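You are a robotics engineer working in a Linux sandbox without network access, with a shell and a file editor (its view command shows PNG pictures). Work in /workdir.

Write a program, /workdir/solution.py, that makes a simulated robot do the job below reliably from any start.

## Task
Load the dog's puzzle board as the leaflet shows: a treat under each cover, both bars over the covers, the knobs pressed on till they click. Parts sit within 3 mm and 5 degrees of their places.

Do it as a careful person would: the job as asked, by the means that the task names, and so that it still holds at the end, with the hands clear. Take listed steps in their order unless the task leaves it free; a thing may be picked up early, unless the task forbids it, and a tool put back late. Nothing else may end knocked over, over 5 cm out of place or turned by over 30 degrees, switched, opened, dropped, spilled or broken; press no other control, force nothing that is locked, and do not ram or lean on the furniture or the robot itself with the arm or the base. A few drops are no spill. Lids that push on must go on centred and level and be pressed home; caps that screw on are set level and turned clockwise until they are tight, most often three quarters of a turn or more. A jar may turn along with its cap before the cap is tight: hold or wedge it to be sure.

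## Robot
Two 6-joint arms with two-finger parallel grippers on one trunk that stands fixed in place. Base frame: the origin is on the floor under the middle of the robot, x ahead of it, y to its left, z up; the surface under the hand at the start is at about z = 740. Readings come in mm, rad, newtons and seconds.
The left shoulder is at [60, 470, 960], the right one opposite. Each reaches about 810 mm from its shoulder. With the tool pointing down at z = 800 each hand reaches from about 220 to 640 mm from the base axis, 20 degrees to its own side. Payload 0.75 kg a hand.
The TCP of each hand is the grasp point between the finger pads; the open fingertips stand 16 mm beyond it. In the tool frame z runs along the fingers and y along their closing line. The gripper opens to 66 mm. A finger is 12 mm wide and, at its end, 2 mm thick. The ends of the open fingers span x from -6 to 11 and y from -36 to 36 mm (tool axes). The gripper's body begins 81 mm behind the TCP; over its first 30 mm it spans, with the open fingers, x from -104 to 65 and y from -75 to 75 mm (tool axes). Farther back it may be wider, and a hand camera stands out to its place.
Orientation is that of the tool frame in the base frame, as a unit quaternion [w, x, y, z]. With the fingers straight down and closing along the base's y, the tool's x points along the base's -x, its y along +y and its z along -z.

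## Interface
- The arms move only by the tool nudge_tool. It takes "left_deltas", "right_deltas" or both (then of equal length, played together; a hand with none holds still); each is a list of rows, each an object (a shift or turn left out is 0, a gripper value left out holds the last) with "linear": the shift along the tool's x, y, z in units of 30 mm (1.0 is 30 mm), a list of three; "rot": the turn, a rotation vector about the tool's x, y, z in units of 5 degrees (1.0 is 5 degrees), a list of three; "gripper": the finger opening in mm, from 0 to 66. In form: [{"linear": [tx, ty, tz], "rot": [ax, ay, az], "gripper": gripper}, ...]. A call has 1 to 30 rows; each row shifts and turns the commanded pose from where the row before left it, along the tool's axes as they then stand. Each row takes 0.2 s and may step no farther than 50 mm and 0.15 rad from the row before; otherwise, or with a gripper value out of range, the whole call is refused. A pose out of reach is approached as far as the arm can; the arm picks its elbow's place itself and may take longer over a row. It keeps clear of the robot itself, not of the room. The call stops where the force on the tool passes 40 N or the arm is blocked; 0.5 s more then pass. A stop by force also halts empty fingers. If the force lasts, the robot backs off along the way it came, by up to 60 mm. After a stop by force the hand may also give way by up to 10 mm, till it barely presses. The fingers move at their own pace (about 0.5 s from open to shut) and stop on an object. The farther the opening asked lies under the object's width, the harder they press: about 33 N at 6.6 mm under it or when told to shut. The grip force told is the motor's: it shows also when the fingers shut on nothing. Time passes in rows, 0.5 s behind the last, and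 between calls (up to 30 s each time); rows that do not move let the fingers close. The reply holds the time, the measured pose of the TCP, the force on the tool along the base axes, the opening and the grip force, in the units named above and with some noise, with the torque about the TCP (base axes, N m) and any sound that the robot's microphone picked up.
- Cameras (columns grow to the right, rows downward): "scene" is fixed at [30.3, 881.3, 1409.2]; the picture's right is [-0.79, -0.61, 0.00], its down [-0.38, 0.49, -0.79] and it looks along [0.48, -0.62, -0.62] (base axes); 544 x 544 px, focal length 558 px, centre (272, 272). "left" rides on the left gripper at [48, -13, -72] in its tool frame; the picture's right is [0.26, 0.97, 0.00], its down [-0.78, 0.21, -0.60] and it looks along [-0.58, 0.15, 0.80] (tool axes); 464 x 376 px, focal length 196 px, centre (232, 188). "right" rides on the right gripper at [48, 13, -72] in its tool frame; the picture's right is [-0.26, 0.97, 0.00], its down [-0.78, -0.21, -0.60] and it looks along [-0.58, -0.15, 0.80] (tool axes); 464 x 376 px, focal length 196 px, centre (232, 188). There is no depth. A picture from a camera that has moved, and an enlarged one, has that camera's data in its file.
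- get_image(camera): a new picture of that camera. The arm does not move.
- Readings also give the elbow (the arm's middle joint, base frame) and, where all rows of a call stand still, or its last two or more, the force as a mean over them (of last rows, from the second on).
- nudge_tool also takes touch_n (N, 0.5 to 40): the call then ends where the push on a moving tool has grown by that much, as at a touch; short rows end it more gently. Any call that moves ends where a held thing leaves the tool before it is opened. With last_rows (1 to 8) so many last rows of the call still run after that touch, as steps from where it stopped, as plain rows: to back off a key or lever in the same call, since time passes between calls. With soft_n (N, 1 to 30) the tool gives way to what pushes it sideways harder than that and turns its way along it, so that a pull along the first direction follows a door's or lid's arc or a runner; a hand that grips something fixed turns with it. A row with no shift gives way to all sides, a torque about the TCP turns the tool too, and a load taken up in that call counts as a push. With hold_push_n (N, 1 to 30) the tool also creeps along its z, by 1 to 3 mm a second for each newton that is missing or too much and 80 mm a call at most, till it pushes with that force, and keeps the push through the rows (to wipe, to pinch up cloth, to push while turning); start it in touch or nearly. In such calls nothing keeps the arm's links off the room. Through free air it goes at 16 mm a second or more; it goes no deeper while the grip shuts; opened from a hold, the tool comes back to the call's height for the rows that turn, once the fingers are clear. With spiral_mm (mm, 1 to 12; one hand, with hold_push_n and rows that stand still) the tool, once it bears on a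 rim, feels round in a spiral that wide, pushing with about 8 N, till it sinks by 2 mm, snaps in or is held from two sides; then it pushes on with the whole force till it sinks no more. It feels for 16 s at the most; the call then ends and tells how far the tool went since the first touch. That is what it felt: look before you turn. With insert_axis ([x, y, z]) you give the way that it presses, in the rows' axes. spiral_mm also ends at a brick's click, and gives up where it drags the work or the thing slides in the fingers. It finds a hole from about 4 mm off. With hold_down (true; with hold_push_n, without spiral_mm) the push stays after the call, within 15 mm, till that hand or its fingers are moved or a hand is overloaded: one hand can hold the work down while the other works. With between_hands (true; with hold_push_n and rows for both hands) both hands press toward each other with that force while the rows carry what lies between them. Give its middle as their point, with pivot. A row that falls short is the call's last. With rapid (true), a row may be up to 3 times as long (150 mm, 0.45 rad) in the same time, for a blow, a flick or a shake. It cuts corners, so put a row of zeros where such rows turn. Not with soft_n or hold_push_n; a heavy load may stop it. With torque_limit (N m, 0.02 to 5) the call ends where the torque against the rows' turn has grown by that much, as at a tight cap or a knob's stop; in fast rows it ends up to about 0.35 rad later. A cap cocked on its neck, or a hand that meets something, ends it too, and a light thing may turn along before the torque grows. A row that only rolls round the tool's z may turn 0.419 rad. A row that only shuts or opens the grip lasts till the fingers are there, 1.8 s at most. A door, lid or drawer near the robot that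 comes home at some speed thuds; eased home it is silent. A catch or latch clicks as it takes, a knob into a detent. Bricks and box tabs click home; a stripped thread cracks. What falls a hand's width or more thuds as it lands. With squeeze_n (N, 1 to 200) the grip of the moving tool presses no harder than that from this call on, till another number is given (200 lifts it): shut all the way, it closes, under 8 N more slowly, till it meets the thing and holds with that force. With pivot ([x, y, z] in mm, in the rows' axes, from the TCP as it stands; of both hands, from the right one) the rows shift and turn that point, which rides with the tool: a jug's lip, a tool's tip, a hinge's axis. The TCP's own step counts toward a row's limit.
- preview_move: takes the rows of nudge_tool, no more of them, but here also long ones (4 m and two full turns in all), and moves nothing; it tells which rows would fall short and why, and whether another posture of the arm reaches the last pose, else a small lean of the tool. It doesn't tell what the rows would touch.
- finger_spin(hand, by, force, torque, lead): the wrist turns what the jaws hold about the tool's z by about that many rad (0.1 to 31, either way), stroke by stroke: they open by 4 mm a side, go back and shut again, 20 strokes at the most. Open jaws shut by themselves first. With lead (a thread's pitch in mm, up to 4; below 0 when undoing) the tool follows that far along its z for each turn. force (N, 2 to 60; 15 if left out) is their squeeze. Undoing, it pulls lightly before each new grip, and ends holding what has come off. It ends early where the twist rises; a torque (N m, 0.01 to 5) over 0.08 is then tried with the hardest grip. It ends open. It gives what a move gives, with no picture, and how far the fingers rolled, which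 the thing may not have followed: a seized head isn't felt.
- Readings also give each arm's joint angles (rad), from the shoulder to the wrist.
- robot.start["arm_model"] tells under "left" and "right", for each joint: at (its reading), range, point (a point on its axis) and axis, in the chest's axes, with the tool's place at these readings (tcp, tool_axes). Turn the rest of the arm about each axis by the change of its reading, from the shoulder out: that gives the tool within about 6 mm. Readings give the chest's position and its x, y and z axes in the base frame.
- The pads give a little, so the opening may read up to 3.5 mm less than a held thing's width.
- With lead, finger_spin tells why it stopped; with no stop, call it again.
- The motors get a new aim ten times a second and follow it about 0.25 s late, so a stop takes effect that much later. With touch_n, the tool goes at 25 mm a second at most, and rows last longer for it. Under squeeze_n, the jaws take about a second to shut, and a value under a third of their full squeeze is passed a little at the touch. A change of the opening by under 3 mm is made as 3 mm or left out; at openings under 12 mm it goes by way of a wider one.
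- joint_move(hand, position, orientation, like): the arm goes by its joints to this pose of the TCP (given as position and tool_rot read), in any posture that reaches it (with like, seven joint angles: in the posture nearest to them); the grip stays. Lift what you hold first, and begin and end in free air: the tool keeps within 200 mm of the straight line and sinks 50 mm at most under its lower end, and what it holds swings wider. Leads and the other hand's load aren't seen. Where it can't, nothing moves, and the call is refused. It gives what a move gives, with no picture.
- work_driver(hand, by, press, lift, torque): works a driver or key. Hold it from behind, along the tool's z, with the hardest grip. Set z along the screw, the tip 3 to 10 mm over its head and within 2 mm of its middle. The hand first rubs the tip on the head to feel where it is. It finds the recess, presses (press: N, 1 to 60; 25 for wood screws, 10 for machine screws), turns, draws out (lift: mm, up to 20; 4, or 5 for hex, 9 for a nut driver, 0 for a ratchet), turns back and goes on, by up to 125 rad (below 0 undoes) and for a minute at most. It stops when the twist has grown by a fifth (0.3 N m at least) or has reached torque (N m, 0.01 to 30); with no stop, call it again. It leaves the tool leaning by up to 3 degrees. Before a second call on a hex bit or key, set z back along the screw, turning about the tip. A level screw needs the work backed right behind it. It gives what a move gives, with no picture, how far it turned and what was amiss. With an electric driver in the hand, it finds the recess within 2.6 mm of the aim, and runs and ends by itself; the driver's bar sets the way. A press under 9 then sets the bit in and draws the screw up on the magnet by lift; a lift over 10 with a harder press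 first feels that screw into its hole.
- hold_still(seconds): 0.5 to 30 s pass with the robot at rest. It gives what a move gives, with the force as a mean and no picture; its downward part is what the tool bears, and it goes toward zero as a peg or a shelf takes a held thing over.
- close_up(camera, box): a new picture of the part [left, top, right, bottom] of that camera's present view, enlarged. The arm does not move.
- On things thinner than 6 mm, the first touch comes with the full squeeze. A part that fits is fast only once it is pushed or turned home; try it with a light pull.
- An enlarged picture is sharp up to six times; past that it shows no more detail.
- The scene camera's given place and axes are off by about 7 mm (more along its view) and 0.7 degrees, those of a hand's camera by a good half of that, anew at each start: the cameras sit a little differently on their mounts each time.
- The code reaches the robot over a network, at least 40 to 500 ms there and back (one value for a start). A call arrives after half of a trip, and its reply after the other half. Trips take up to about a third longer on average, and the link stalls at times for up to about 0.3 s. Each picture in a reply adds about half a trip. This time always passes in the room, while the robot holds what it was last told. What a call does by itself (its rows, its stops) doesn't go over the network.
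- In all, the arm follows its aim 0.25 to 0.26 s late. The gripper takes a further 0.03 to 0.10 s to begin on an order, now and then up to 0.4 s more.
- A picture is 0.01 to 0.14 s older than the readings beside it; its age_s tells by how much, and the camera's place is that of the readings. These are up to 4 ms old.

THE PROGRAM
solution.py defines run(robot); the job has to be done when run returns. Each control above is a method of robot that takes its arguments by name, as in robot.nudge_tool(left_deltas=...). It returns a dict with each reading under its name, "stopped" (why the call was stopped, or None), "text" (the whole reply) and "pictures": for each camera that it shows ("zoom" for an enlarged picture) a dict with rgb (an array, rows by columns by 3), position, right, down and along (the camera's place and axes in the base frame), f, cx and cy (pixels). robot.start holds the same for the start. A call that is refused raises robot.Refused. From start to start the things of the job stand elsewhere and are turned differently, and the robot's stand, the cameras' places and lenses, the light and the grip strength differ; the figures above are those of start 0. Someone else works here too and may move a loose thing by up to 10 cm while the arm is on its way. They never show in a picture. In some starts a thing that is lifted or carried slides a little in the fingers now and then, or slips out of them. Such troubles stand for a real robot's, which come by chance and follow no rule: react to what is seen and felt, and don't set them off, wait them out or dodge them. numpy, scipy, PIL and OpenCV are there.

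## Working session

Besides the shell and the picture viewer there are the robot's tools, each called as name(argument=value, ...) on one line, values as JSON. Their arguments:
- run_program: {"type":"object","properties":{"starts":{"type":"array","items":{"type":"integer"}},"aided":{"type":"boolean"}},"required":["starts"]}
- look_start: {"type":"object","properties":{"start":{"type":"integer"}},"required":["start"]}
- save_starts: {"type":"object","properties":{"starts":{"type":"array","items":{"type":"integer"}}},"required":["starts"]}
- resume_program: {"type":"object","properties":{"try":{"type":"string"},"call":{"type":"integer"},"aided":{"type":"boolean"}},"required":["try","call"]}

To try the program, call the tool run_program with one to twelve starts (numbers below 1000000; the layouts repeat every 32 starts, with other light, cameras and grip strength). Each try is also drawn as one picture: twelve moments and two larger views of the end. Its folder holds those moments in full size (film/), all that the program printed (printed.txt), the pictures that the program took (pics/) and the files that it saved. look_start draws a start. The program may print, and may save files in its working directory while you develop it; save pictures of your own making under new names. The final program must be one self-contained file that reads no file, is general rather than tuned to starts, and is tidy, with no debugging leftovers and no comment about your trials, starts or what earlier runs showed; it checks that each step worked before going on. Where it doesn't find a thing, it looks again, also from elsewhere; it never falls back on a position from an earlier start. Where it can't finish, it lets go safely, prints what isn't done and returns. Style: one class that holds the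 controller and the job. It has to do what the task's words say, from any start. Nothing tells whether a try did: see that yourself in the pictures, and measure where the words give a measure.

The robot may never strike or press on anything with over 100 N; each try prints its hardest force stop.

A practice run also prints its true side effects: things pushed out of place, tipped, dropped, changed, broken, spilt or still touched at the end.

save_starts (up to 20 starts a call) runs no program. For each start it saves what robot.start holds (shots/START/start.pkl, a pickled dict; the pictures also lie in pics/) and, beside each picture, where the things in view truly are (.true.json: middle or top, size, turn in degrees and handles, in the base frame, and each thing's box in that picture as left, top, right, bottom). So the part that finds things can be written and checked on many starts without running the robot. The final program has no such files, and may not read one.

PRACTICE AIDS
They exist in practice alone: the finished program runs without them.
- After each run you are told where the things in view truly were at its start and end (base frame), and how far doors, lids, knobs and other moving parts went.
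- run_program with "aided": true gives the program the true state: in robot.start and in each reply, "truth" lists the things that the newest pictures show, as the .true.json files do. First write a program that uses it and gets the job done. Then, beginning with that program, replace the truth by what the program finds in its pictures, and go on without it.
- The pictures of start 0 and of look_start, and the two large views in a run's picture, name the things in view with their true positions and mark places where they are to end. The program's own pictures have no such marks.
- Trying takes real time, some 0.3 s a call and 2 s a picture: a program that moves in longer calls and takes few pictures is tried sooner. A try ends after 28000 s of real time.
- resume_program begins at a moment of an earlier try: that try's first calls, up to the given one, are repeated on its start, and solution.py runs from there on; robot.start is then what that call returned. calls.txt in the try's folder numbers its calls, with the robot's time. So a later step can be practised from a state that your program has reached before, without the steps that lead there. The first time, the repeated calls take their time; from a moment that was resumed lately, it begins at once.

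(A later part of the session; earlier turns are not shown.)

```bash
cd /workdir && cat src/e_job.py
```

```text
    # Handling

    def approach(self, arm, thing, grasp, gap, above):
        """Comes down to a thing in two stages, measuring it at each, and ends at the grasp."""
        prior = standing(10, 4, 5, 10) if self.perched(thing) else standing(10, 2, 1, 10)
        self.travel(arm, raised(thing.pose @ grasp, above + 45))
        self.grip(arm, gap)
        for low in (False, True):
            if low:
                self.glide(arm, [raised(thing.pose @ grasp, above)], 12)
            view, before = self.look(arm), thing.pose
            self.note_bare(view)
            if thing is self.board:
                self.refit_board(view)
            elif not self.refit([view], thing, prior):
                self.forget(thing)
                raise RuntimeError(f'the {thing.name} is not where it was')
            if apart(before, thing.pose) > 12:
                raise RuntimeError(f'the {thing.name} has moved')
        goal = thing.pose @ grasp
        self.settle(arm, raised(goal, above - 3), within=3)
        if not self.descend(arm, goal, PAD):
            self.rise(arm, 40)
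            raise RuntimeError(f'the fingers were held up at the {thing.name}')

    def perched(self, thing):
        return thing.pose[2, 3] > self.table + 12 or tilt(thing.pose) > 5 * DEGREE

    @staticmethod
    def holds(arm, kind):
        return kind.width - 5 < arm.gap < kind.width + 3

    def drag(self, thing, holes, tips, slack):
        """Draws a thing nearer with the shut fingertips in a hole; tells whether there was a way."""
        pull = self.choose_drag(thing, holes, tips)
        if pull is None:
            return False
        arm = pull.arm
        self.approach(arm, thing, pull.grasp, 0, thing.kind.face - tips + 10)
        self.glide(arm, [shift(*pull.way + slack * unit(pull.way)) @ thing.pose @ pull.grasp], 5)
        thing.pose = shift(*pull.way) @ thing.pose
        self.relax(arm)
        self.rise(arm, 70)
        return True

    def fetch(self, parts):
        """Picks up the handiest of these parts, for its seat or else for a nearer place."""
        plans = [(self.choose_grasp(part, self.board.pose @ self.fittings(part.kind), 0, STEEPEST), part)
                 for part in parts]
        if not any(plan for plan, _ in plans):
            plans = [(self.choose_grasp(part, *self.stopovers(part), 55), part) for part in parts]
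        plans = [(plan, part) for plan, part in plans if plan]
        if not plans:
            for part in parts:
                if part.kind is BAR and self.drag(part, BAR_HOLES, 4, 4):
                    return self.forget(part)
            self.forget(parts[0])
            raise RuntimeError(f'there is no way to grip the {parts[0].name}')
        plan, part = min(plans, key=lambda pair: pair[0].cost)
        part.grasps, part.misses = part.grasps + 1, 0
        arm, kind = plan.arm, part.kind
        self.approach(arm, part, plan.grasp, plan.gap, kind.height - kind.tips + 10)
        self.grip(arm, 0, kind.squeeze)
        if not self.holds(arm, kind):
            self.grip(arm, plan.gap)
            self.forget(part)
            raise RuntimeError(f'the {part.name} was not gripped')
        pads = plan.grasp @ shift(*PAD)
        off = to_twist(inv(self.tool(arm) @ shift(*PAD)) @ part.pose @ pads)
        arm.held = part
        arm.hold = arm.usual = shift(*PAD) @ from_twist(off * [1, 0, 1, 0, 1, 0]) @ inv(pads)
        self.rise(arm, 50)
        self.gauge(arm, self.look(arm))

    def gauge(self, arm, view):
        """Measures how the part lies in the fingers: as it was, unless a slide fits clearly better."""
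        kind, screens, tool = arm.held.kind, self.screens(arm.held), self.tool(arm)
        pads = inv(arm.usual) @ shift(*PAD)
        firm = track([view], kind, tool @ arm.usual, belief(kind.firmness, (1, 1.5, 2), pads), FINE, screens)
        slid = track([view], kind, tool @ arm.usual, belief((8, .5, 8), (1, 20, 5), pads),
                     COARSE[2 * (kind is TREAT):], screens)
        if slid.score > max(firm.score + .08, .7):
            arm.hold = arm.usual = inv(tool) @ slid.pose
        elif firm.score > .7:
            arm.hold = inv(tool) @ firm.pose

    def deliver(self, arm):
        """Fits what the arm holds, or sets it down where it can be gripped better."""
        part = arm.held
        if part.clicked:
            return self.let_go(arm)
        part.seat = None
        seats = self.fittings(part.kind)
        k = self.choose_place(arm, part, arm.hold, self.board.pose @ seats, 0)
        if k is None or part.misses > 2 or tilt(arm.hold) < np.pi - (STEEPEST + 6) * DEGREE:
            return self.set_down(arm)
        part.misses += 1
        self.fit(arm, seats[k])

    def set_down(self, arm):
        part = arm.held
        places, costs = self.stopovers(part)
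        k = self.choose_place(arm, part, arm.hold, places, costs)
        if k is None:
            raise RuntimeError(f'there is no place for the {part.name}')
        goal = places[k] @ inv(arm.hold)
        self.travel(arm, raised(goal, 15))
        self.descend(arm, raised(goal, -2), arm.hold[:3, 3])
        self.let_go(arm)
        self.forget(part)

    def let_go(self, arm):
        self.relax(arm)
        kind = self.release(arm).kind
        self.grip(arm, kind.width + kind.spare)
        self.rise(arm, 55)

    def fit(self, arm, seat):
        """Lines the part up over its seat by sight, lowers it, feels it in and lets go."""
        part, kind = arm.held, arm.held.kind

        def over(height):
            return raised(self.board.pose @ seat, height) @ inv(arm.hold)

        def height():
            return (self.tool(arm) @ arm.hold - self.board.pose @ seat)[2, 3]

        def measure():
            view = self.look(arm)
            self.gauge(arm, view)
            self.refit([view], self.board, ON_TABLE, .6)

        self.travel(arm, over(kind.entry + 40))
        view = self.look(arm)
        self.gauge(arm, view)
        self.refit_board(view)
        if kind is TREAT and self.notice_treats(view):
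            return
        self.glide(arm, [over(kind.entry + 15)], 10)
        measure()
        point = arm.hold[:3, 3]
        self.descend(arm, over(kind.entry + 4), point)
        self.settle(arm, over(max(height(), kind.entry + 4)), point, .6 if kind is BAR else 1.1)
        part.seat, self.pressed = seat, part if kind is KNOB else None
        self.descend(arm, over(kind.release), point, 0 if kind is TREAT else kind.entry)
        if kind is KNOB or (kind is not TREAT and height() > 2.5):
            self.push(arm, 18 if kind is KNOB else 8, spiral_mm=4)
            measure()
        if height() > kind.release + 6.5 and not part.clicked:
            self.rise(arm, kind.entry + 20)
            raise RuntimeError(f'the {part.name} did not go in')
        if kind is TREAT:
            self.settle(arm, over(height()), point, 1.2)
        self.let_go(arm)
        if kind is TREAT:
            view = self.look(arm)
            self.forget(part)
            self.refit_board(view)
            self.notice_treats(view)

    def press(self, part):
        """Presses a knob home with the shut fingertips."""
        yaws, leans = self.approaches(KNOB, STEEPEST)
        grasps = self.fingertips_at(KNOB.height, yaws, leans)
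        costs = np.array([self.strain(arm, part.pose @ grasps) + (leans / .2) ** 2 for arm in self.arms])
        side, k = np.unravel_index(costs.argmin(), costs.shape)
        arm, self.pressed = self.arms[side], part
        self.travel(arm, raised(part.pose @ grasps[k], 30))
        self.grip(arm, 0)
        self.refit_board(self.look(arm))
        goal = self.board.pose @ part.seat @ grasps[k]
        self.descend(arm, raised(goal, 10), PAD)
        self.settle(arm, raised(goal, 10), within=1.5)
        self.descend(arm, raised(goal, 2), PAD)
        self.push(arm, 30, .4)
        self.rise(arm, 40)

    def book_covers(self):
        self.board.kind = board_kind([part.kind for part in self.parts if part.seat is not None])

    def inspect(self, part):
        """Counts the part as done if views from two sides show it sitting in its seat."""
        kind, seat, views = part.kind, part.seat, []
        self.book_covers()
        for view in self.circle(carry(self.board.pose @ seat, 10 * UP), 230 if kind is BAR else 150, (-.8, .8)):
            before = self.board.pose
            self.refit_board(view)
            for earlier in views:
                earlier.pose = self.board.pose @ inv(before) @ earlier.pose
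            views.append(view)
        part.seat, part.pose = None, self.board.pose @ seat
        self.book_covers()
        seen = views and self.refit(views, part, standing(5, 4, 6, 8), looks=kind.seated)
        off = to_twist(inv(self.board.pose @ seat) @ part.pose)
        faults = np.array([norm(off[:2]), off[2], norm(off[3:5]) / DEGREE, abs(off[5]) / DEGREE])
        if not part.clicked and not (seen and (faults < kind.limits).all()):
            if not seen or kind is BAR:
                self.forget(part)
            raise RuntimeError(f'the {part.name} does not sit right')
        part.seat, part.done = seat, part.clicked or kind is not KNOB
        self.book_covers()
        if not part.done:
            self.press(part)

    # The job

    def draw_board(self):
        """Draws the board nearer by a pull; tells when it is as near as it gets."""
        if self.board.lost:
            self.regain_board()
        self.board.lost = self.drag(self.board, WELLS, 20, 18)
        return not self.board.lost

    def advance(self, stage):
        """Does the next thing for the parts of this stage; tells when they are all done."""
        for arm in self.arms:
            if arm.held and not self.holds(arm, arm.held.kind):
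                self.forget(self.release(arm))
        due = [part for part in stage if not part.done]
        if not due:
            return True
        found = [part for part in due if part.pose is not None]
        if self.board.lost:
            return self.regain_board()
        for arm in self.arms:
            if arm.held:
                return self.deliver(arm)
        for part in due:
            if part.seat is not None:
                return self.inspect(part)
        for part in due + self.parts:
            if part.pose is None and (part.looks < 2 or not found):
                return self.search(part)
        return self.fetch([part for part in found if self.perched(part)] or found)

    def retire(self):
        """Puts down whatever is held and takes both hands out of the way."""
        for arm in self.arms:
            if arm.held and arm.held.clicked:
                self.let_go(arm)
            elif arm.held:
                arm.held.seat = None
                self.set_down(arm)
        for arm in self.arms:
            self.park(arm)
        return True

    @staticmethod
    def persist(turns, step, *arguments):
        """Repeats a step until it tells that its work is done; a setback only costs a turn."""
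        for _ in range(turns):
            try:
                if step(*arguments):
                    return True
            except RuntimeError as setback:
                print(f'Setback: {setback}.')
        return False

    def work(self):
        if self.persist(3, self.survey):
            self.persist(9, self.draw_board)
            for stage in (self.parts[:6], self.parts[6:12], self.parts[12:14], self.parts[14:]):
                if not self.persist(5 * len(stage) + 25, self.advance, stage):
                    break
        self.persist(5, self.retire)
        left = [part.name for part in self.parts if not part.done]
        print(f'Not fitted: {", ".join(left)}.' if left else 'The puzzle board is loaded.')
```

```bash
cd /workdir && cat dev/base.py dev/tail_job.py dev/state.py dev/resume.py dev/replay.py dev/edit.py dev/show.py; ls dev
```

```text
import pickle, time, traceback
LOG=open('log.txt','w')
def log(*a): print(*a,file=LOG,flush=True)
_track=track
def dg(t): return np.r_[t[:3],t[3:]/DEGREE]
class Spy:
    def __enter__(s):
        global track
        s.fits=[]; s.old=track
        def spy(*a,**k):
            f=s.old(*a,**k); f.guess,f.kind,f.screens=a[2],a[1],a[5] if len(a)>5 else (); s.fits.append(f); return f
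        track=spy; return s.fits
    def __exit__(s,*a):
        global track
        track=s.old
class Eye:
    def __init__(s,robot): s.robot=robot; s.truth=None
    def __getattr__(s,k): return getattr(s.robot,k)
    def get_image(s,**k):
        r=s.robot.get_image(**k); s.truth=r.get('truth'); return r
class Dev(PuzzleLoader):
    views=[]; n=0; marks=[]
    def index(self,thing): return [p is thing for p in [self.board]+self.parts].index(True)
    def call(self,control,**k):
        self.n+=1; r=super().call(control,**k)
        extra=[l for l in r['text'].split('\n') if l.strip() and not l.startswith(('left_','right_','chest','t:','stops so far','stopped in','truth')) and 'joints allow a turn' not in l]
        if r['stopped'] or extra: log(f'   [{self.n}] TEXT',(r['stopped'] or '').split(';')[0],'|',' | '.join(extra)[:300])
        return r
    def look(self,arm):
        self.n+=1; v=super().look(arm); v.n=self.n
        self.views.append(dict(n=self.n,hand=arm.hand,q=v.q,gap=v.gap,focal=v.focal,centre=v.centre,lens=v.lens,t=self.reply['t'],fits=[],truth=self.robot.truth,
            things=[(p.name,p.pose,p.seat) for p in [self.board]+self.parts])); return v
    def calibrate(self,sightings):
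        ok=super().calibrate(sightings)
        log('calib',ok,len(sightings),self.table,np.array([norm(s.weight@to_twist(s.camera@inv(self.tool(s.view.arm,s.view.q)@s.view.arm.mount@s.view.lens)@self.board.pose)) for s in sightings]))
        return ok
    def survey(self):
        r=super().survey()
        for p in [self.board]+self.parts: log(p.name,None if p.pose is None else (p.pose[:3,3],round(heading(p.pose)/DEGREE,1)))
        return r
    def note(self,thing,f):
        self.views[-1]['fits'].append((self.index(thing),f.guess,f.pose,None,[(p.name,p.pose) for p in f.screens]))
    def refit(self,views,thing,*more,**kw):
        with Spy() as fits: ok=super().refit(views,thing,*more,**kw)
        f=max(fits,key=lambda f:f.score); self.note(thing,f)
        log(f'   [{views[-1].n}] refit {thing.name} {ok} score {f.score:.2f} share {f.share:.2f} n{len(fits)} moved',dg(to_twist(inv(f.guess)@f.pose)),f'z {f.pose[2,3]-self.table:.1f}')
        if kw.get('looks'): log('   RESULT',thing.name,dg(to_twist(inv(f.guess)@f.pose)),f'{f.score:.2f}')
        return ok
    def gauge(self,arm,view):
        u=arm.usual
        with Spy() as fits: super().gauge(arm,view)
        off=lambda f: dg(to_twist(shift(*-PAD)@inv(self.tool(arm))@f.pose@inv(u)@shift(*PAD)))
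        self.note(arm.held,fits[arm.usual is not u])
        log(f'   [{view.n}] gauge','SLID' if arm.usual is not u else '',arm.held.name,*[f'{f.score:.2f} {off(f)}' for f in fits[:2]])
    def trim(self,arm,goal,point,pace=4.):
        e=lambda: np.r_[carry(goal,point)-carry(self.tool(arm),point),to_twist(goal@inv(self.tool(arm)))[3:]/DEGREE]
        a=e(); super().trim(arm,goal,point,pace)
        log(f'      [{self.n}] trim',a,'->',e(),'F',arm.force.round())
    def glide(self,arm,goals,pace=25.):
        super().glide(arm,goals,pace)
        log(f'      [{self.n}] glide {arm.hand} to',goals[-1][:3,3],'miss',goals[-1][:3,3]-self.tool(arm)[:3,3],'q',arm.q)
    def push(self,arm,force,*a,**k):
        b=self.tool(arm); super().push(arm,force,*a,**k); log(f'   [{self.n}] PUSH {force} moved',self.tool(arm)[:3,3]-b[:3,3],'clicked',self.pressed and self.pressed.clicked)
    def grip(self,arm,gap,squeeze=200):
        b=self.tool(arm); super().grip(arm,gap,squeeze); log(f'      [{self.n}] grip {gap} -> {arm.gap}',self.reply[arm.hand+'_finger_force'],'moved',self.tool(arm)[:3,3]-b[:3,3])
    def approach(self,arm,thing,grasp,gap,above):
        log(f'[{self.n}] APPROACH {thing.name} {arm.hand} at',thing.pose[:3,3],f'{heading(thing.pose)/DEGREE:.0f} tilt {tilt(thing.pose)/DEGREE:.0f} lean {180-tilt(grasp)/DEGREE:.0f} gap {gap} t {self.reply["t"]}')
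        super().approach(arm,thing,grasp,gap,above); log('   arrived',dg(to_twist(inv(thing.pose@grasp)@self.tool(arm))))
    def fit(self,arm,seat):
        log(f'[{self.n}] FIT {arm.held.name} {arm.hand}',seat[:3,3],f'lean {180-tilt(arm.hold)/DEGREE:.0f}')
        super().fit(arm,seat)
    def let_go(self,arm):
        p=arm.held
        if p.seat is not None: log('   letgo',p.name,dg(to_twist(inv(self.board.pose@p.seat)@self.tool(arm)@arm.hold)))
        super().let_go(arm)
    def set_down(self,arm): log(f'[{self.n}] SETDOWN',arm.held.name); super().set_down(arm)
    def search(self,part):
        log(f'[{self.n}] SEARCH',part.name,part.last,part.looks); before=[p.pose is None for p in self.parts]
        super().search(part)
        for p,b in zip(self.parts,before):
            if b!=(p.pose is None): log('   FOUND' if b else '   FORGOT',p.name,b and (p.pose[:3,3],round(heading(p.pose)/DEGREE),round(tilt(p.pose)/DEGREE)))
    def notice_treats(self,view):
        with Spy() as fits: r=super().notice_treats(view)
        for f in fits:
            if f.score>.7: log(f'   [{view.n}] WELL',(inv(self.board.pose)@f.guess)[:2,3],f'score {f.score:.2f} share {f.share:.2f}',dg(to_twist(inv(f.guess)@f.pose)))
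        return r
    def choose_drag(self,thing,holes,tips):
        p=super().choose_drag(thing,holes,tips); log('DRAG',thing.name,thing.pose[:3,3],round(heading(thing.pose)/DEGREE),round(float(self.remoteness(thing,*flat(thing.pose)))),p and (p.grasp[:2,3],p.way)); return p
    def persist(self,turns,step,*arguments):
        def wrapped(*a):
            self.marks.append((self.n,pickle.dumps(self.state())))
            try: return step(*a)
            except RuntimeError as e: log(f'[{self.n}] SETBACK',e); raise
        return super().persist(turns,wrapped,*arguments)
    def state(self):
        P=[self.board]+self.parts
        return dict(arms=[{**vars(a),'held':a.held and self.index(a.held)} for a in self.arms],table=self.table,bare=np.packbits(self.bare),things=[{k:v for k,v in vars(p).items() if k!='kind'} for p in P])
    def restore(self,S):
        P=[self.board]+self.parts
        for p,t in zip(P,S['things']): vars(p).update(t)
        for a,o in zip(self.arms,S['arms']): vars(a).update(o); a.held=a.held and P[a.held]
        self.table=S['table']; self.bare=np.unpackbits(S['bare'])[:self.bare.size].reshape(self.bare.shape)>0
        self.book_covers()

def begin(robot,cls=None):
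    np.set_printoptions(precision=1,suppress=True,linewidth=250,floatmode='fixed')
    if RESUME:
        import base64,zlib
        n,S,model=pickle.loads(zlib.decompress(base64.b64decode(RESUME)))
        robot.start.setdefault('arm_model',model)
    d=(cls or Dev)(Eye(robot))
    if RESUME:
        d.n=n; d.restore(pickle.loads(S)); d.survey=lambda:True
        if any(p.grasps for p in d.parts): d.draw_board=lambda:True
    return d
def end(d): pickle.dump(dict(views=d.views,marks=d.marks,state=d.state()),open('log.pkl','wb'))
def run(robot):
    d=begin(robot); t=time.process_time()
    try: d.work()
    except Exception as e: print('ERR',traceback.format_exc()[-900:]); log('ERR',e)
    print('cpu',round(time.process_time()-t),'t',d.reply['t'],'fitted',sum(p.seat is not None for p in d.parts))
    end(d)

RESUME=None
import sys,pickle,zlib,base64
# usage: resume.py RUN n  (the last mark at or before n) | resume.py none
if sys.argv[1]=='none': open('dev/state.py','w').write('\nRESUME=None\n'); sys.exit()
L=pickle.load(open(f'runs/{sys.argv[1]}/log.pkl','rb'))
n,S=[m for m in L['marks'] if m[0]<=int(sys.argv[2])][-1]
model=pickle.load(open('shots/0/start.pkl','rb'))['arm_model']
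open('dev/state.py','w').write('\nRESUME=%r\n'%base64.b64encode(zlib.compress(pickle.dumps((n,S,model)))).decode()); print('resume at call',n)
import sys,pickle,glob,json; sys.path.insert(0,'dev'); sys.path.insert(0,'.')
from mont import mont
from PIL import Image
exec(compile(''.join(open(f).read() for f in sorted(glob.glob('src/*.py'))),'core','exec'))
np.set_printoptions(precision=2,suppress=True,linewidth=200)
class Fake:
    Refused=ValueError
    def __init__(s): s.start=pickle.load(open('shots/0/start.pkl','rb'))
def rundir(run): return glob.glob(f'runs/{run}*')[0] if not run.startswith('runs') else run
def restore(run):
    run=f'runs/{run}'; L=pickle.load(open(f'{run}/log.pkl','rb')); d=PuzzleLoader(Fake()); S=L['state']; d.run=run
    P=[d.board]+d.parts
    for p,t in zip(P,S['things']): vars(p).update(t)
    for a,o in zip(d.arms,S['arms']): vars(a).update(o); a.held=None
    d.table=S['table']; d.bare=np.unpackbits(S['bare'])[:d.bare.size].reshape(d.bare.shape)>0
    d.V={o['n']:o for o in L['views']}
    files=sorted((f for f in glob.glob(f'{run}/pics/*.png') if '/000_' not in f),key=lambda f:int(f.split('/')[-1].split('_')[0]))
    for o,f in zip(L['views'][::-1],files[::-1]): o['file']=f
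    return d,L
def getview(d,n):
    o=d.V[n]; rgb=np.array(Image.open(o['file']).convert('RGB'))
    v=Record(**o,raw=rgb,rgb=cv2.GaussianBlur(np.float32(rgb),(0,0),.7),arm=d.arms[o['hand']=='right']); d.orient(v)
    for p,t in zip([d.board]+d.parts,o['things']): p.pose,p.seat=t[1],t[2]
    d.board.kind=board_kind([p.kind for p in d.parts if p.seat is not None])
    return v
KINDS={'treat':TREAT,'bar':BAR,'knob':KNOB,**COVERS}
def scr(d,lst): return [Record(pose=p,kind=d.board.kind if n=='board' else KINDS[n]) for n,p in lst]
def overlay(v,kind=None,pose=None,screens=(),scale=1,im=None):
    if im is None:
        im=v.raw.copy(); im[cv2.morphologyEx(v.open,cv2.MORPH_GRADIENT,np.ones((2,2)))>0]=(255,255,0)
        im=cv2.resize(im,None,fx=scale,fy=scale,interpolation=cv2.INTER_CUBIC)
    if kind is not None:
        E=edges(v,kind,pose,1.5,screens)
        for e,u in zip(E,(pixels(v,carry(pose,E[:,:3]))+.5)*scale-.5):
            cv2.circle(im,(int(u[0]*16),int(u[1]*16)),14,(0,255,255) if e[8] and abs(e[6])<.5+.8*e[7] else (255,0,255),-1,cv2.LINE_AA,4)
    return im
def fitpic(d,n,scale=2,crop=None):
    v=getview(d,n); im=overlay(v,scale=scale); P=[d.board]+d.parts
    for k,g,p,sp,sc in v.fits: im=overlay(v,P[k].kind,p,scr(d,sc),scale,im)
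    if crop:
        k,g,p,sp,sc=next((f for f in v.fits if f[0]),v.fits[0]); c=np.int32(pixels(v,carry(p,[0,0,8]))*scale); h=crop*scale//2
        c=np.clip(c,h,np.array(im.shape[1::-1])-h); im=im[c[1]-h:c[1]+h,c[0]-h:c[0]+h].copy()
    cv2.putText(im,str(n),(4,16),0,.55,(255,255,255),2); return im
def edit(p,*pairs):
    p='/workdir/'+p; s=open(p).read()
    for a,b in pairs:
        assert s.count(a)==1,(p,s.count(a),a); s=s.replace(a,b)
    open(p,'w').write(s)
exec(open('dev/replay.py').read())
# usage: show.py run scale crop cols n...
d,L=restore(sys.argv[1]); sc,crop,cols=map(int,sys.argv[2:5])
mont([fitpic(d,int(n),sc,crop) for n in sys.argv[5:]],'tmp/a.png',cols)
b1.py
barlib.py
base.py
calib2.py
calib3.py
calib_board.py
colstat.py
cr.py
edit.py
g1.py
g2.py
g3.py
h1.py
h2.py
h3.py
h4.py
j1.py
j2.py
j3.py
j4.py
j5.py
k1.py
k2.py
k3.py
kin.py
lib0.py
lib1.py
mont.py
p1.py
p2.py
p3.py
p4.py
replay.py
resume.py
show.py
state.py
t1.py
t10.py
t11.py
t12.py
t2.py
t3.py
t4.py
t5.py
t6.py
t7.py
t8.py
t9.py
tail_creep.py
tail_job.py
tail_knob.py
tail_ramp.py
tail_spiral.py
tail_survey.py
tr.py
util.py
vis.py
w1.py
z1.py
z2.py
z3.py
z4.py
z5.py
```

View /workdir/start0/pics/000_scene.png

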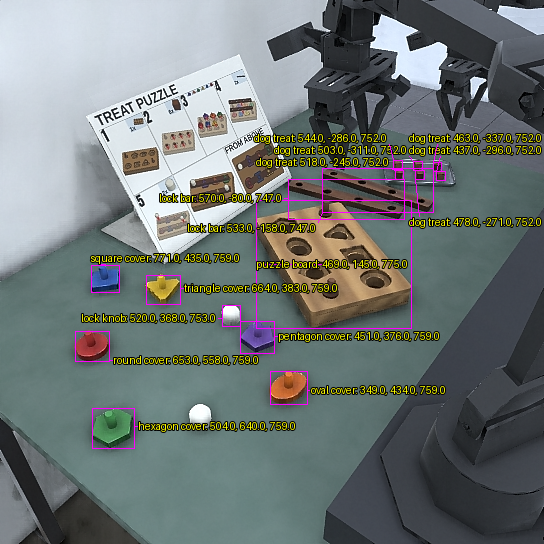

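```bash
cd /workdir && for s in 0 1 2 4; do echo == $s; grep -E "SETBACK|DRAG|APPROACH board" runs/021_start$s/log.txt | cut -c1-200 | head -40; done
```

```text
== 0
DRAG board [468.4 145.7 740.6] -33 229 (array([-27.5, -46.5]), array([-34.6,  20.0,   0.0]))
[62] APPROACH board left at [468.4 145.7 740.6] -33 tilt 0 lean 0 gap 0 t 152.4
DRAG board [445.6 158.7 741.1] -36 226 (array([-27.5, -46.4]), array([-10.0,   0.0,   0.0]))
[77] APPROACH board left at [445.6 158.7 741.1] -36 tilt 0 lean 0 gap 0 t 208.8
DRAG board [438.8 159.6 740.6] -37 222 (array([ 48.5, -46.3]), array([-86.9,  23.3,   0.0]))
[91] APPROACH board left at [438.8 159.6 740.6] -37 tilt 0 lean 0 gap 0 t 230.6
DRAG board [385.2 174.7 741.0] -47 207 (array([108.5,  46.4]), array([-17.3,  10.0,   0.0]))
[105] APPROACH board left at [385.2 174.7 741.0] -47 tilt 0 lean 0 gap 0 t 255.2
DRAG board [375.6 180.5 741.0] -47 209 (array([108.5,  46.4]), array([-2.6,  9.7,  0.0]))
[119] APPROACH board left at [375.6 180.5 741.0] -47 tilt 0 lean 0 gap 0 t 278.6
DRAG board [372.3 186.0 740.6] -45 213 (array([-43.5,  46.5]), array([ 0.0, 10.0,  0.0]))
[133] APPROACH board left at [372.3 186.0 740.6] -45 tilt 0 lean 0 gap 0 t 301.1
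DRAG board [372.1 193.3 740.5] -45 221 (array([105.7,  46.1]), array([-145.0, -251.1,    0.0]))
[147] APPROACH board left at [372.1 193.3 740.5] -45 tilt 0 lean 15 gap 0 t 323.4
[159] SETBACK the left arm cannot reach there
DRAG board [227.4 -58.5 740.2] -45 51 None
[173] SETBACK the board is not where it was
[175] SETBACK the board is not to be seen
[177] SETBACK the board is not to be seen
[179] SETBACK the board is not to be seen
[304] SETBACK the right arm cannot reach there
[366] SETBACK the pentagon cover is not where it was
[497] SETBACK the oval cover does not sit right
== 1
DRAG board [460.6  47.4 740.0] -27 141 (array([-43.6,  45.3]), array([-125.6,  -33.6,    0.0]))
[61] APPROACH board left at [460.6  47.4 740.0] -27 tilt 0 lean 0 gap 0 t 141.2
DRAG board [359.1  31.6 739.8] -6 57 None
[343] SETBACK the oval cover does not sit right
DRAG bar [ 474.0 -156.0  739.9] -8 40 (array([-109.8,    2.1]), array([-48.3, -12.9,   0.0]))
[544] SETBACK the bar is not where it was
DRAG bar [ 474.0 -154.8  737.6] -7 40 (array([-109.6,    2.8]), array([-48.3, -12.9,   0.0]))
[560] SETBACK the fingers were held up at the bar
DRAG bar [ 476.2 -154.8  736.1] -8 42 (array([42.6,  1.9]), array([-48.3, -12.9,   0.0]))
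[595] SETBACK a part has slipped out of the right hand
[608] SETBACK the bar is not where it was
[621] SETBACK the bar is not where it was
[634] SETBACK the bar is not where it was
[647] SETBACK the bar is not where it was
[660] SETBACK the bar is not where it was
[673] SETBACK the bar is not where it was
[686] SETBACK the bar is not where it was
[699] SETBACK the bar is not where it was
DRAG bar [ 450.8 -125.5  739.3] -13 41 (array([42.4,  1.6]), array([-48.3, -12.9,   0.0]))
[729] SETBACK the bar is not where it was
[742] SETBACK the bar is not where it was
[755] SETBACK the bar is not where it was
== 2
DRAG board [529.6 -42.4 741.0] 4 212 (array([-104.1,  -44.3]), array([-5.0,  8.7,  0.0]))
[61] APPROACH board right at [529.6 -42.4 741.0] 4 tilt 0 lean 0 gap 0 t 146.3
DRAG board [528.7 -39.6 742.0] 2 210 (array([-104.9,  -45.0]), array([-148.5,  148.5,    0.0]))
[77] APPROACH board right at [528.7 -39.6 742.0] 2 tilt 0 lean 5 gap 0 t 209.8
DRAG board [421.1  43.3 742.3] -28 105 (array([-43.8,  45.2]), array([-60.0,   0.0,   0.0]))
[93] APPROACH board left at [421.1  43.3 742.3] -28 tilt 0 lean 0 gap 0 t 249.3
DRAG board [374.2  50.1 741.7] -19 74 (array([-104.2,  -47.7]), array([-12.9, -48.3,   0.0]))
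[108] APPROACH board left at [374.2  50.1 741.7] -19 tilt 0 lean 0 gap 0 t 275.5
DRAG board [369.6  21.7 741.6] -10 59 None
[329] SETBACK the round cover did not go in
[565] SETBACK the bar does not sit right
DRAG bar [ 772.1 -420.5  738.9] -93 234 (array([41.4, -7.0]), array([ 5.0, -8.7,  0.0]))
[582] SETBACK the bar is not where it was
DRAG bar [ 771.7 -419.4  740.1] -93 234 (array([110.9,  -5.9]), array([-30.0,   0.0,   0.0]))
[632] SETBACK the fingers were held up at the bar
DRAG bar [ 772.3 -418.7  742.6] -93 234 (array([41.3, -5.8]), array([-58.0, -15.5,   0.0]))
[643] SETBACK the fingers were held up at the bar
DRAG bar [ 771.1 -418.9  742.1] -93 233 (array([41.3, -5.9]), array([-50.0,   0.0,   0.0]))
[655] SETBACK the fingers were held up at the bar
DRAG bar [ 770.7 -419.0  742.4] -93 233 (array([110.9,  -5.1]), array([-80.0,   0.0,   0.0]))
[664] SETBACK the fingers were held up at the bar
DRAG bar [ 769.6 -419.1  742.9] -93 231 (array([110.7,  -5.0]), array([-80.0,   0.0,   0.0]))
[674] SETBACK the fingers were held up at the bar
DRAG bar [ 769.9 -419.7  742.4] -93 232 (array([110.7,  -5.0]), array([-80.0,   0.0,   0.0]))
[685] SETBACK the fingers were held up at the bar
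DRAG bar [ 770.6 -419.8  742.6] -93 232 (array([41.2, -5.9]), array([-50.0,   0.0,   0.0]))
[698] SETBACK the fingers were held up at the bar
DRAG bar [ 770.1 -420.2  742.3] -93 232 (array([110.8,  -5.1]), array([-80.0,   0.0,   0.0]))
[707] SETBACK the fingers were held up at the bar
DRAG bar [ 769.3 -420.0  742.5] -94 231 (array([41.4, -5.8]), array([-50.0,   0.0,   0.0]))
[719] SETBACK the fingers were held up at the bar
DRAG bar [ 769.5 -419.6  742.3] -94 231 (array([41.4, -5.9]), array([-50.0,   0.0,   0.0]))
[729] SETBACK the fingers were held up at the bar
DRAG bar [ 769.1 -419.8  742.3] -94 231 (array([41.4, -6.0]), array([-50.0,   0.0,   0.0]))
[742] SETBACK the fingers were held up at the bar
DRAG bar [ 768.2 -420.2  742.5] -94 230 (array([41.3, -6.0]), array([-50.0,   0.0,   0.0]))
[753] SETBACK the fingers were held up at the bar
DRAG bar [ 767.4 -420.5  742.4] -94 229 (array([41.3, -5.1]), array([-50.0,   0.0,   0.0]))
[769] SETBACK the fingers were held up at the bar
DRAG bar [ 766.3 -420.2  742.0] -94 228 (array([41.3, -5.1]), array([-50.0,   0.0,   0.0]))
== 4
DRAG board [398.3  -9.3 741.8] 107 94 (array([-44.5,  44.0]), array([-125.6,   33.6,    0.0]))
[61] APPROACH board right at [398.3  -9.3 741.8] 107 tilt 0 lean 0 gap 0 t 157.2
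DRAG board [296.1   8.5 742.1] 89 43 None
[317] SETBACK the pentagon cover did not go in
[395] SETBACK the round cover did not go in
[475] SETBACK the oval cover did not go in
[495] SETBACK the oval cover does not sit right
[519] SETBACK the oval cover did not go in
[531] SETBACK the oval cover did not go in
[546] SETBACK the oval cover did not go in
DRAG bar [640.1 -85.2 740.6] -108 216 (array([111.3,  -0.7]), array([-100.0,    0.0,    0.0]))
[619] SETBACK the bar is not where it was
DRAG bar [639.2 -84.6 739.8] -108 216 (array([110.6,   1.0]), array([-144.9,  -38.8,    0.0]))
[631] SETBACK the bar is not where it was
DRAG bar [639.6 -84.5 739.4] -108 216 (array([42.8, -1.0]), array([-90.0,   0.0,   0.0]))
[641] SETBACK the bar is not where it was
DRAG bar [640.2 -84.2 739.1] -108 217 (array([42.7, -0.9]), array([-80.0,   0.0,   0.0]))
[651] SETBACK the bar is not where it was
DRAG bar [639.3 -84.6 739.7] -108 216 (array([42.8, -1.0]), array([-80.0,   0.0,   0.0]))
[661] SETBACK the bar is not where it was
DRAG bar [639.4 -84.8 739.6] -108 216 (array([110.6,   1.0]), array([-154.5,  -41.4,    0.0]))
[673] SETBACK the bar is not where it was
DRAG bar [639.7 -84.7 739.5] -108 216 (array([42.8, -1.0]), array([-48.3,  12.9,   0.0]))
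[683] SETBACK the bar is not where it was
DRAG bar [639.4 -84.6 739.7] -108 216 (array([42.7, -1.0]), array([-58.0,  15.5,   0.0]))
[693] SETBACK the bar is not where it was
DRAG bar [639.1 -84.8 740.2] -108 215 (array([42.1, -0.6]), array([-202.8,  -54.4,    0.0]))
[703] SETBACK the bar is not where it was
DRAG bar [639.4 -84.9 739.4] -108 216 (array([110.6,   1.0]), array([-154.5,  -41.4,    0.0]))
[715] SETBACK the bar is not where it was
DRAG bar [639.7 -84.5 739.5] -108 216 (array([110.6,   0.9]), array([-110.0,    0.0,    0.0]))
[727] SETBACK the bar is not where it was
DRAG bar [639.1 -84.6 739.9] -108 216 (array([110.7,   0.9]), array([-110.0,    0.0,    0.0]))
[737] SETBACK the bar is not where it was
DRAG bar [639.3 -84.7 739.7] -108 216 (array([42.8, -1.0]), array([-48.3,  12.9,   0.0]))
[747] SETBACK the bar is not where it was
DRAG bar [639.4 -84.6 739.5] -108 216 (array([42.9, -0.9]), array([-80.0,   0.0,   0.0]))
[757] SETBACK the bar is not where it was
DRAG bar [639.2 -84.8 739.9] -108 216 (array([111.3,   0.0]), array([-48.3,  12.9,   0.0]))
[767] SETBACK the bar is not where it was
```

```bash
cd /workdir && cat dev/p1.py; sed -n 1,200p runs/021_start0/log.txt | cut -c1-220 | sed -n 40,150p
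```

```text
exec(open('dev/replay.py').read())
import json,time
def world(s):
    d=PuzzleLoader(Fake())
    things=[]
    for f in sorted(__import__('glob').glob(f'shots/{s}/pics/*true.json')):
        for t in json.load(open(f))['things']:
            if not any(norm(np.subtract(t['centre'],u['centre']))<3 for u in things): things.append(t)
    for t in things:
        P=shift(*t['centre'][:2],t['foot_top_z'][0])@turn(2,t['yaw']*DEGREE)
        n=t['name'].replace('dog ','').replace('lock ','').replace('puzzle ','')
        c=[p for p in [d.board]+d.parts if p.name==n and p.pose is None]
        if c: c[0].pose=P
    d.table=d.board.pose[2,3]
    bare=np.uint8((CELLS[...,0]>172)&(CELLS[...,0]<850)&(CELLS[...,1]>-480)&(CELLS[...,1]<720)&~((CELLS[...,0]>735)&(abs(CELLS[...,1])<205)))
    for p in [d.board]+d.parts:
        if p.pose is not None: paint(bare,carry(p.pose,ring(p.kind.outline,30 if p.kind is TREAT else 5,0)),0)
    d.bare=bare>0
    for a in d.arms: a.gap=30
    return d
def simdrag(thing,pl):
    hole=(pl.grasp@np.r_[PAD,1])[:2]; start=carry(thing.pose,[*hole,0]); yaw=heading(thing.pose); n=40
    for k in range(n):
        lever=turn(2,yaw)[:3,:2]@hole; yaw+=np.cross(lever,pl.way/n)[2]/(thing.kind.outline[0,2]**2+norm(hole)**2)
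    return shift(*(start+pl.way))@turn(2,yaw)@shift(*-hole,0)
def free(d,p):
    b=np.uint8(d.bare); paint(b,carry(p.pose,ring(p.kind.outline,8,0)),1); d.bare=b>0
if __name__=='__main__':
  for s in range(16):
    d=world(s); t=time.time()
    out=f'{s} board {d.board.pose[:2,3]} {heading(d.board.pose)/DEGREE:.0f} r={d.remoteness(d.board,*flat(d.board.pose)):.0f}'
    for _ in range(5):
        pl=d.choose_drag(d.board,WELLS,20)
        if not pl: break
        free(d,d.board); d.board.pose=simdrag(d.board,pl)
        out+=f' | {pl.arm.hand[0]} lean {180-tilt(pl.grasp)/DEGREE:.0f} {norm(pl.way):.0f}mm -> {d.board.pose[:2,3].round()} {heading(d.board.pose)/DEGREE:.0f} r={d.remoteness(d.board,*flat(d.board.pose)):.0f}'
    print(out,f'{time.time()-t:.1f}s'); out='    '; t=time.time()
    for p in d.parts:
        if p.pose is None: out+=f' {p.name[:3]}:?'; continue
        F=d.fittings(p.kind)
        pl=d.choose_grasp(p,d.board.pose@F,0,STEEPEST); out+=f' {p.name[:3]}:'
        if pl is None:
            places,extra=d.stopovers(p)
            pl=d.choose_grasp(p,places,extra,55)
            out+='S'
            if pl is None and p.kind is BAR:
                pl=d.choose_drag(p,BAR_HOLES,4)
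                if pl:
                    free(d,p); p.pose=simdrag(p,pl); out+=f'DRAG{pl.arm.hand[0]}{180-tilt(pl.grasp)/DEGREE:.0f},{norm(pl.way):.0f}>'
                    pl=d.choose_grasp(p,d.board.pose@F,0,STEEPEST); out+='ok' if pl else 'again'
                    continue
            if pl is None: out+='!!!NONE'; continue
            pl.arm.held,pl.arm.hold=p,inv(pl.grasp); k=d.choose_place(pl.arm,p,pl.arm.hold,places,extra); pl.arm.held=None
            out+=f'{pl.arm.hand[0]}{180-tilt(pl.grasp)/DEGREE:.0f}>'
            free(d,p); p.pose=places[k]
            pl=d.choose_grasp(p,d.board.pose@F,0,STEEPEST)
            if pl is None: out+='!!!NONE'; continue
        out+=f'{pl.arm.hand[0]}{180-tilt(pl.grasp)/DEGREE:.0f}({pl.cost:.0f})'
        pl.arm.held,pl.arm.hold=p,inv(pl.grasp); k=d.choose_place(pl.arm,p,pl.arm.hold,d.board.pose@F,0); pl.arm.held=None
        free(d,p); p.seat=F[k]
    print(out,f'{time.time()-t:.1f}s')
round cover (array([648.9, 561.0, 739.7]), np.float64(5.0))
square cover (array([765.4, 436.1, 740.1]), np.float64(-39.2))
triangle cover (array([661.9, 390.5, 740.1]), np.float64(47.5))
pentagon cover (array([447.2, 376.5, 741.2]), np.float64(29.7))
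oval cover (array([345.5, 432.8, 739.5]), np.float64(84.4))
hexagon cover (array([498.4, 640.6, 740.7]), np.float64(11.0))
bar (array([571.8, -79.0, 739.5]), np.float64(9.9))
bar (array([ 534.1, -157.5,  740.0]), np.float64(-176.9))
knob (array([516.8, 371.1, 740.9]), np.float64(-0.2))
knob (array([412.9, 554.4, 741.2]), np.float64(-4.1))
DRAG board [468.4 145.7 740.6] -33 229 (array([-27.5, -46.5]), array([-34.6,  20.0,   0.0]))
[62] APPROACH board left at [468.4 145.7 740.6] -33 tilt 0 lean 0 gap 0 t 152.4
      [63] glide left to [420.1 121.4 852.1] miss [0.2 0.4 1.5] q [-0.8  0.6  1.3  0.0  1.2  0.0]
      [64] grip 0 -> 0.0 26.0 moved [-0.4  0.5 -1.4]
   [65] refit board True score 0.87 share 0.64 n2 moved [ 0.0 -0.1 -0.3 -0.0  0.0  0.1] z -0.3
      [66] glide left to [420.1 121.2 806.9] miss [1.2 0.9 0.1] q [-0.8  0.7  1.4  0.0  1.1  0.0]
   [67] refit board True score 0.81 share 0.40 n2 moved [ 0.2  0.2 -0.5 -0.0 -0.0 -0.1] z -0.5
      [68] trim [ 1.7  1.0 -2.8 -0.1 -0.4  0.3] -> [-0.5  0.2  0.9 -0.3  0.1 -0.4] F [ 2.0 -2.0  1.0]
      [69] trim [-0.5  0.2 -8.4 -0.3  0.1 -0.4] -> [ 0.2 -0.7 -1.1 -0.4  0.1  0.1] F [ 1.0 -1.0  2.0]
      [70] trim [ 0.2 -0.7 -8.9 -0.4  0.1  0.1] -> [ 0.7 -1.1  2.9 -0.6 -0.1  0.1] F [-1.0  2.0  1.0]
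      [71] trim [ 0.7 -1.1 -6.0 -0.6 -0.1  0.1] -> [ 0.6 -0.7 -0.8 -0.6 -0.1 -0.2] F [-2.0  1.0  2.0]
   arrived [ 0.8  0.1 -0.8 -0.4  0.5 -0.2]
      [72] glide left to [370.1 150.3 777.6] miss [-11.0   4.9 -11.9] q [-0.8  0.6  1.7  0.0  0.8 -0.0]
      [74] glide left to [380.8 145.2 860.1] miss [-1.2  0.5 -2.3] q [-0.8  0.5  1.6  0.0  1.0 -0.0]
      [75] glide left to [423.1 179.2 982.0] miss [-1.1 -1.8 -3.5] q [-0.7  0.4  1.2  0.0  1.6  0.5]
      [76] grip 66 -> 65.9 0.1 moved [ 0.5 -0.3  4.5]
   [77] refit board True score 0.97 share 1.76 n1 moved [13.6  0.5  1.0 -0.1 -0.0 -3.5] z 0.5
DRAG board [445.6 158.7 741.1] -36 226 (array([-27.5, -46.4]), array([-10.0,   0.0,   0.0]))
[77] APPROACH board left at [445.6 158.7 741.1] -36 tilt 0 lean 0 gap 0 t 208.8
      [78] glide left to [396.1 137.4 852.7] miss [ 0.1 -0.1  2.1] q [-0.8  0.5  1.5  0.0  1.1  0.0]
      [79] grip 0 -> 0.0 26.2 moved [-0.3  0.1 -0.8]
   [80] refit board True score 0.84 share 0.62 n2 moved [ 0.2  0.0 -0.2 -0.0 -0.0  0.1] z -0.2
      [81] glide left to [396.3 137.2 806.9] miss [-0.1  0.2  0.5] q [-0.8  0.6  1.5  0.0  1.0  0.0]
   [82] refit board True score 0.88 share 0.43 n1 moved [-0.1 -0.3 -0.5 -0.0 -0.0 -0.0] z -0.5
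      [83] trim [ 0.2 -0.1 -9.4 -0.1 -0.1 -0.0] -> [-0.4  0.1 -0.5 -0.1 -0.1 -0.0] F [ 1.0 -0.0  2.0]
      [84] trim [-0.4  0.1 -9.6 -0.1 -0.1 -0.0] -> [ 1.8 -1.7  1.9 -0.8 -0.7 -0.1] F [-1.0  1.0  1.0]
      [85] trim [ 1.8 -1.7 -7.8 -0.8 -0.7 -0.1] -> [ 0.8 -0.1  0.4 -0.4 -0.5  0.1] F [-1.0  1.0  1.0]
   arrived [ 0.5 -0.5  0.4  0.0  0.7  0.1]
      [86] glide left to [368.1 137.0 777.6] miss [-10.0   0.1  -5.1] q [-0.8  0.6  1.6  0.0  0.9 -0.0]
      [88] glide left to [378.3 136.6 853.4] miss [-0.6  0.5 -0.4] q [-0.8  0.5  1.6  0.0  1.0 -0.0]
      [89] glide left to [414.2 152.0 981.6] miss [-0.0  0.1  1.1] q [-0.7  0.5  1.1  0.0  1.6 -0.1]
      [90] grip 66 -> 65.9 0.0 moved [0.6 0.7 0.1]
   [91] refit board True score 0.98 share 1.72 n1 moved [ 1.9  2.8  0.5  0.1 -0.0 -1.0] z 0.0
DRAG board [438.8 159.6 740.6] -37 222 (array([ 48.5, -46.3]), array([-86.9,  23.3,   0.0]))
[91] APPROACH board left at [438.8 159.6 740.6] -37 tilt 0 lean 0 gap 0 t 230.6
      [92] glide left to [449.6  93.4 852.1] miss [0.4 0.1 1.7] q [-0.8  0.8  1.1  0.0  1.3  0.0]
      [93] grip 0 -> 0.0 26.2 moved [-0.9  0.6 -2.5]
   [94] refit board True score 0.85 share 0.66 n2 moved [ 0.3 -0.4 -0.1 -0.0 -0.0  0.0] z -0.1
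      [95] glide left to [449.7  93.0 807.1] miss [0.7 1.3 1.2] q [-0.8  0.8  1.1  0.0  1.2  0.0]
   [96] refit board True score 0.87 share 0.43 n2 moved [-0.1 -0.2 -0.4 -0.0  0.0  0.0] z -0.4
      [97] trim [ 0.9  1.2 -9.4  0.1 -0.1  0.0] -> [ 0.8 -0.4 -0.2 -0.2  0.1  0.2] F [ 1.0 -1.0  2.0]
      [98] trim [ 0.8 -0.4 -9.5 -0.2  0.1  0.2] -> [ 1.1 -2.5  2.9 -0.8 -0.2 -0.3] F [-2.0  4.0  1.0]
      [99] trim [ 1.1 -2.5 -6.6 -0.8 -0.2 -0.3] -> [ 1.7 -0.5  1.2 -0.4 -0.5  0.0] F [-4.0  4.0  2.0]
   arrived [ 1.4 -0.8  1.2  0.0  0.6  0.0]
      [100] glide left to [345.2 120.8 777.8] miss [-15.0   3.6 -13.3] q [-0.9  0.6  1.6  0.0  0.9 -0.1]
      [102] glide left to [360.3 116.7 861.8] miss [-0.8  0.7 -0.2] q [-0.9  0.5  1.6  0.0  1.0 -0.1]
      [103] glide left to [332.5 184.5 982.0] miss [-1.7  0.5 -1.5] q [-0.8  0.2  1.6  0.0  1.4  0.1]
      [104] grip 66 -> 65.9 0.0 moved [-0.5  1.0  1.3]
   [105] refit board False score 0.13 share 0.25 n2 moved [10.7  9.9 -0.3 -0.1  0.0 -4.7] z -0.6
DRAG board [385.2 174.7 741.0] -47 207 (array([108.5,  46.4]), array([-17.3,  10.0,   0.0]))
[105] APPROACH board left at [385.2 174.7 741.0] -47 tilt 0 lean 0 gap 0 t 255.2
      [106] glide left to [493.0 126.8 852.8] miss [-0.4 -1.0  4.4] q [-0.7  0.8  1.0  0.0  1.3  0.0]
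      [107] grip 0 -> 0.0 25.8 moved [-1.0  1.0 -2.0]
   [108] refit board True score 0.92 share 0.44 n1 moved [ 0.6 -0.4 -0.2  0.0  0.1  0.0] z -0.2
      [109] glide left to [493.3 126.0 806.8] miss [1.1 0.7 2.0] q [-0.7  0.9  1.0  0.0  1.2  0.0]
   [110] refit board True score 0.88 share 0.29 n2 moved [ 0.0  0.1 -0.4 -0.0  0.1 -0.1] z -0.4
      [111] trim [ 1.2  0.6 -9.0  0.1 -0.2 -0.0] -> [ 1.1 -0.6  1.9 -0.5 -0.3  0.1] F [-2.0  0.0  2.0]
      [112] trim [ 1.1 -0.6 -8.1 -0.5 -0.3  0.1] -> [ 0.0 -0.2 -0.6 -0.4 -0.1  0.0] F [-1.0  1.0  1.0]
      [113] trim [ 0.0 -0.2 -8.7 -0.4 -0.1  0.0] -> [-0.8  0.4 -1.0 -0.3  0.0 -0.0] F [-0.0 -0.0  2.0]
   arrived [-0.9  0.1 -1.0 -0.3  0.2 -0.0]
      [114] glide left to [460.4 144.9 777.6] miss [-7.2  4.5 -9.0] q [-0.7  0.8  1.3  0.0  1.0  0.0]
      [116] glide left to [467.4 140.6 856.9] miss [-0.3  0.3 -1.6] q [-0.7  0.7  1.2  0.0  1.2  0.0]
      [117] glide left to [345.3 168.3 981.2] miss [ 0.1 -0.7 -1.0] q [-0.8  0.3  1.5  0.0  1.5 -0.4]
      [118] grip 66 -> 65.9 0.0 moved [-1.3  1.1  0.2]
   [119] refit board True score 0.98 share 1.78 n1 moved [ 7.6  3.2  0.8  0.1 -0.1  0.6] z 0.4
DRAG board [375.6 180.5 741.0] -47 209 (array([108.5,  46.4]), array([-2.6,  9.7,  0.0]))
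[119] APPROACH board left at [375.6 180.5 741.0] -47 tilt 0 lean 0 gap 0 t 278.6
      [120] glide left to [483.8 133.6 852.7] miss [-0.1 -1.0  3.5] q [-0.7  0.8  1.1  0.0  1.3  0.0]
      [121] grip 0 -> 0.0 25.1 moved [-0.4  0.4 -2.9]
   [122] refit board True score 0.90 share 0.44 n1 moved [ 0.2 -0.6 -0.3  0.0  0.1  0.1] z -0.3
      [123] glide left to [483.7 133.2 806.7] miss [0.1 0.4 2.0] q [-0.7  0.8  1.1  0.0  1.2  0.0]
   [124] refit board True score 0.92 share 0.30 n1 moved [ 0.3  0.1 -0.2 -0.0  0.0 -0.1] z -0.2
      [125] trim [ 0.5 -0.2 -9.0 -0.2 -0.2  0.1] -> [ 0.9 -0.2  0.7 -0.4 -0.4 -0.2] F [-0.0  0.0  1.0]
      [126] trim [ 0.9 -0.2 -8.6 -0.4 -0.4 -0.2] -> [-0.4  1.1 -1.3  0.0 -0.0  0.2] F [ 1.0 -1.0  2.0]
      [127] trim [-0.4  1.1 -9.9  0.0 -0.0  0.2] -> [ 0.8 -0.7  0.6 -0.7 -0.3 -0.4] F [-1.0  0.0  1.0]
   arrived [ 1.0  0.0  0.6 -0.3  0.7 -0.4]
      [128] glide left to [476.6 159.9 777.9] miss [-1.1  9.2 -5.5] q [-0.7  0.8  1.3  0.0  1.0  0.1]
      [130] glide left to [477.7 150.6 853.3] miss [-0.0  1.0 -1.7] q [-0.7  0.7  1.2  0.0  1.2  0.1]
      [131] glide left to [359.6 150.5 979.4] miss [-0.5 -1.5 -1.3] q [-0.8  0.3  1.4  0.0  1.5 -1.1]
      [132] grip 66 -> 65.9 0.1 moved [-1.2 -0.8 -0.1]
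   [133] refit board True score 0.98 share 1.90 n1 moved [ 2.1 -2.9  0.2  0.1 -0.1  1.8] z -0.0
DRAG board [372.3 186.0 740.6] -45 213 (array([-43.5,  46.5]), array([ 0.0, 10.0,  0.0]))
[133] APPROACH board left at [372.3 186.0 740.6] -45 tilt 0 lean 0 gap 0 t 301.1
      [134] glide left to [374.2 249.7 852.1] miss [-1.3 -0.1  1.1] q [-0.6  0.3  1.9  0.0  0.9  0.0]
      [135] grip 0 -> 0.0 25.8 moved [-0.6  0.5 -1.6]
   [136] refit board True score 0.92 share 0.75 n1 moved [-0.0  0.2 -0.3  0.1  0.0  0.1] z -0.3
      [137] glide left to [374.2 249.7 806.9] miss [-0.3  0.7  1.0] q [-0.6  0.4  1.9  0.0  0.8  0.0]
   [138] refit board True score 0.93 share 0.48 n1 moved [-0.2 -0.3 -0.0 -0.1  0.0 -0.1] z -0.0
      [139] trim [-0.1  0.6 -9.4 -0.3  0.1 -0.2] -> [ 0.4  0.2  1.2 -0.5 -0.3  0.4] F [ 0.0 -0.0  2.0]
      [140] trim [ 0.4  0.2 -8.8 -0.5 -0.3  0.4] -> [ 0.7 -0.4  0.3 -0.4 -0.7 -0.1] F [-0.0 -1.0  1.0]
      [141] trim [ 0.7 -0.4 -8.5 -0.4 -0.7 -0.1] -> [ 0.4 -0.4 -0.4 -0.4 -0.7 -0.1] F [ 0.0 -1.0  1.0]
   arrived [ 0.4  0.1 -0.4  0.1  0.8 -0.1]
      [142] glide left to [374.1 277.8 778.1] miss [-0.9 10.0 -3.1] q [-0.6  0.4  2.0  0.0  0.7  0.1]
      [144] glide left to [375.2 267.5 851.3] miss [-0.7  0.8 -0.9] q [-0.6  0.3  2.0  0.0  0.9  0.1]
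      [145] glide left to [350.2 175.9 981.4] miss [ 1.3 -0.2 -0.2] q [-0.8  0.3  1.5  0.0  1.5 -0.6]
      [146] grip 66 -> 65.9 0.0 moved [ 0.1 -0.1  0.1]
   [147] refit board True score 0.98 share 1.80 n1 moved [ 2.1 -2.0 -0.1  0.2 -0.1 -0.1] z -0.1
DRAG board [372.1 193.3 740.5] -45 221 (array([105.7,  46.1]), array([-145.0, -251.1,    0.0]))
[147] APPROACH board left at [372.1 193.3 740.5] -45 tilt 0 lean 15 gap 0 t 323.4
      [148] glide left to [479.3 151.1 853.9] miss [ 0.5 -0.5  2.2] q [-0.7  0.6  1.5  0.0  0.8  0.0]
      [149] grip 0 -> 0.0 25.7 moved [ 0.2  1.0 -1.6]
```

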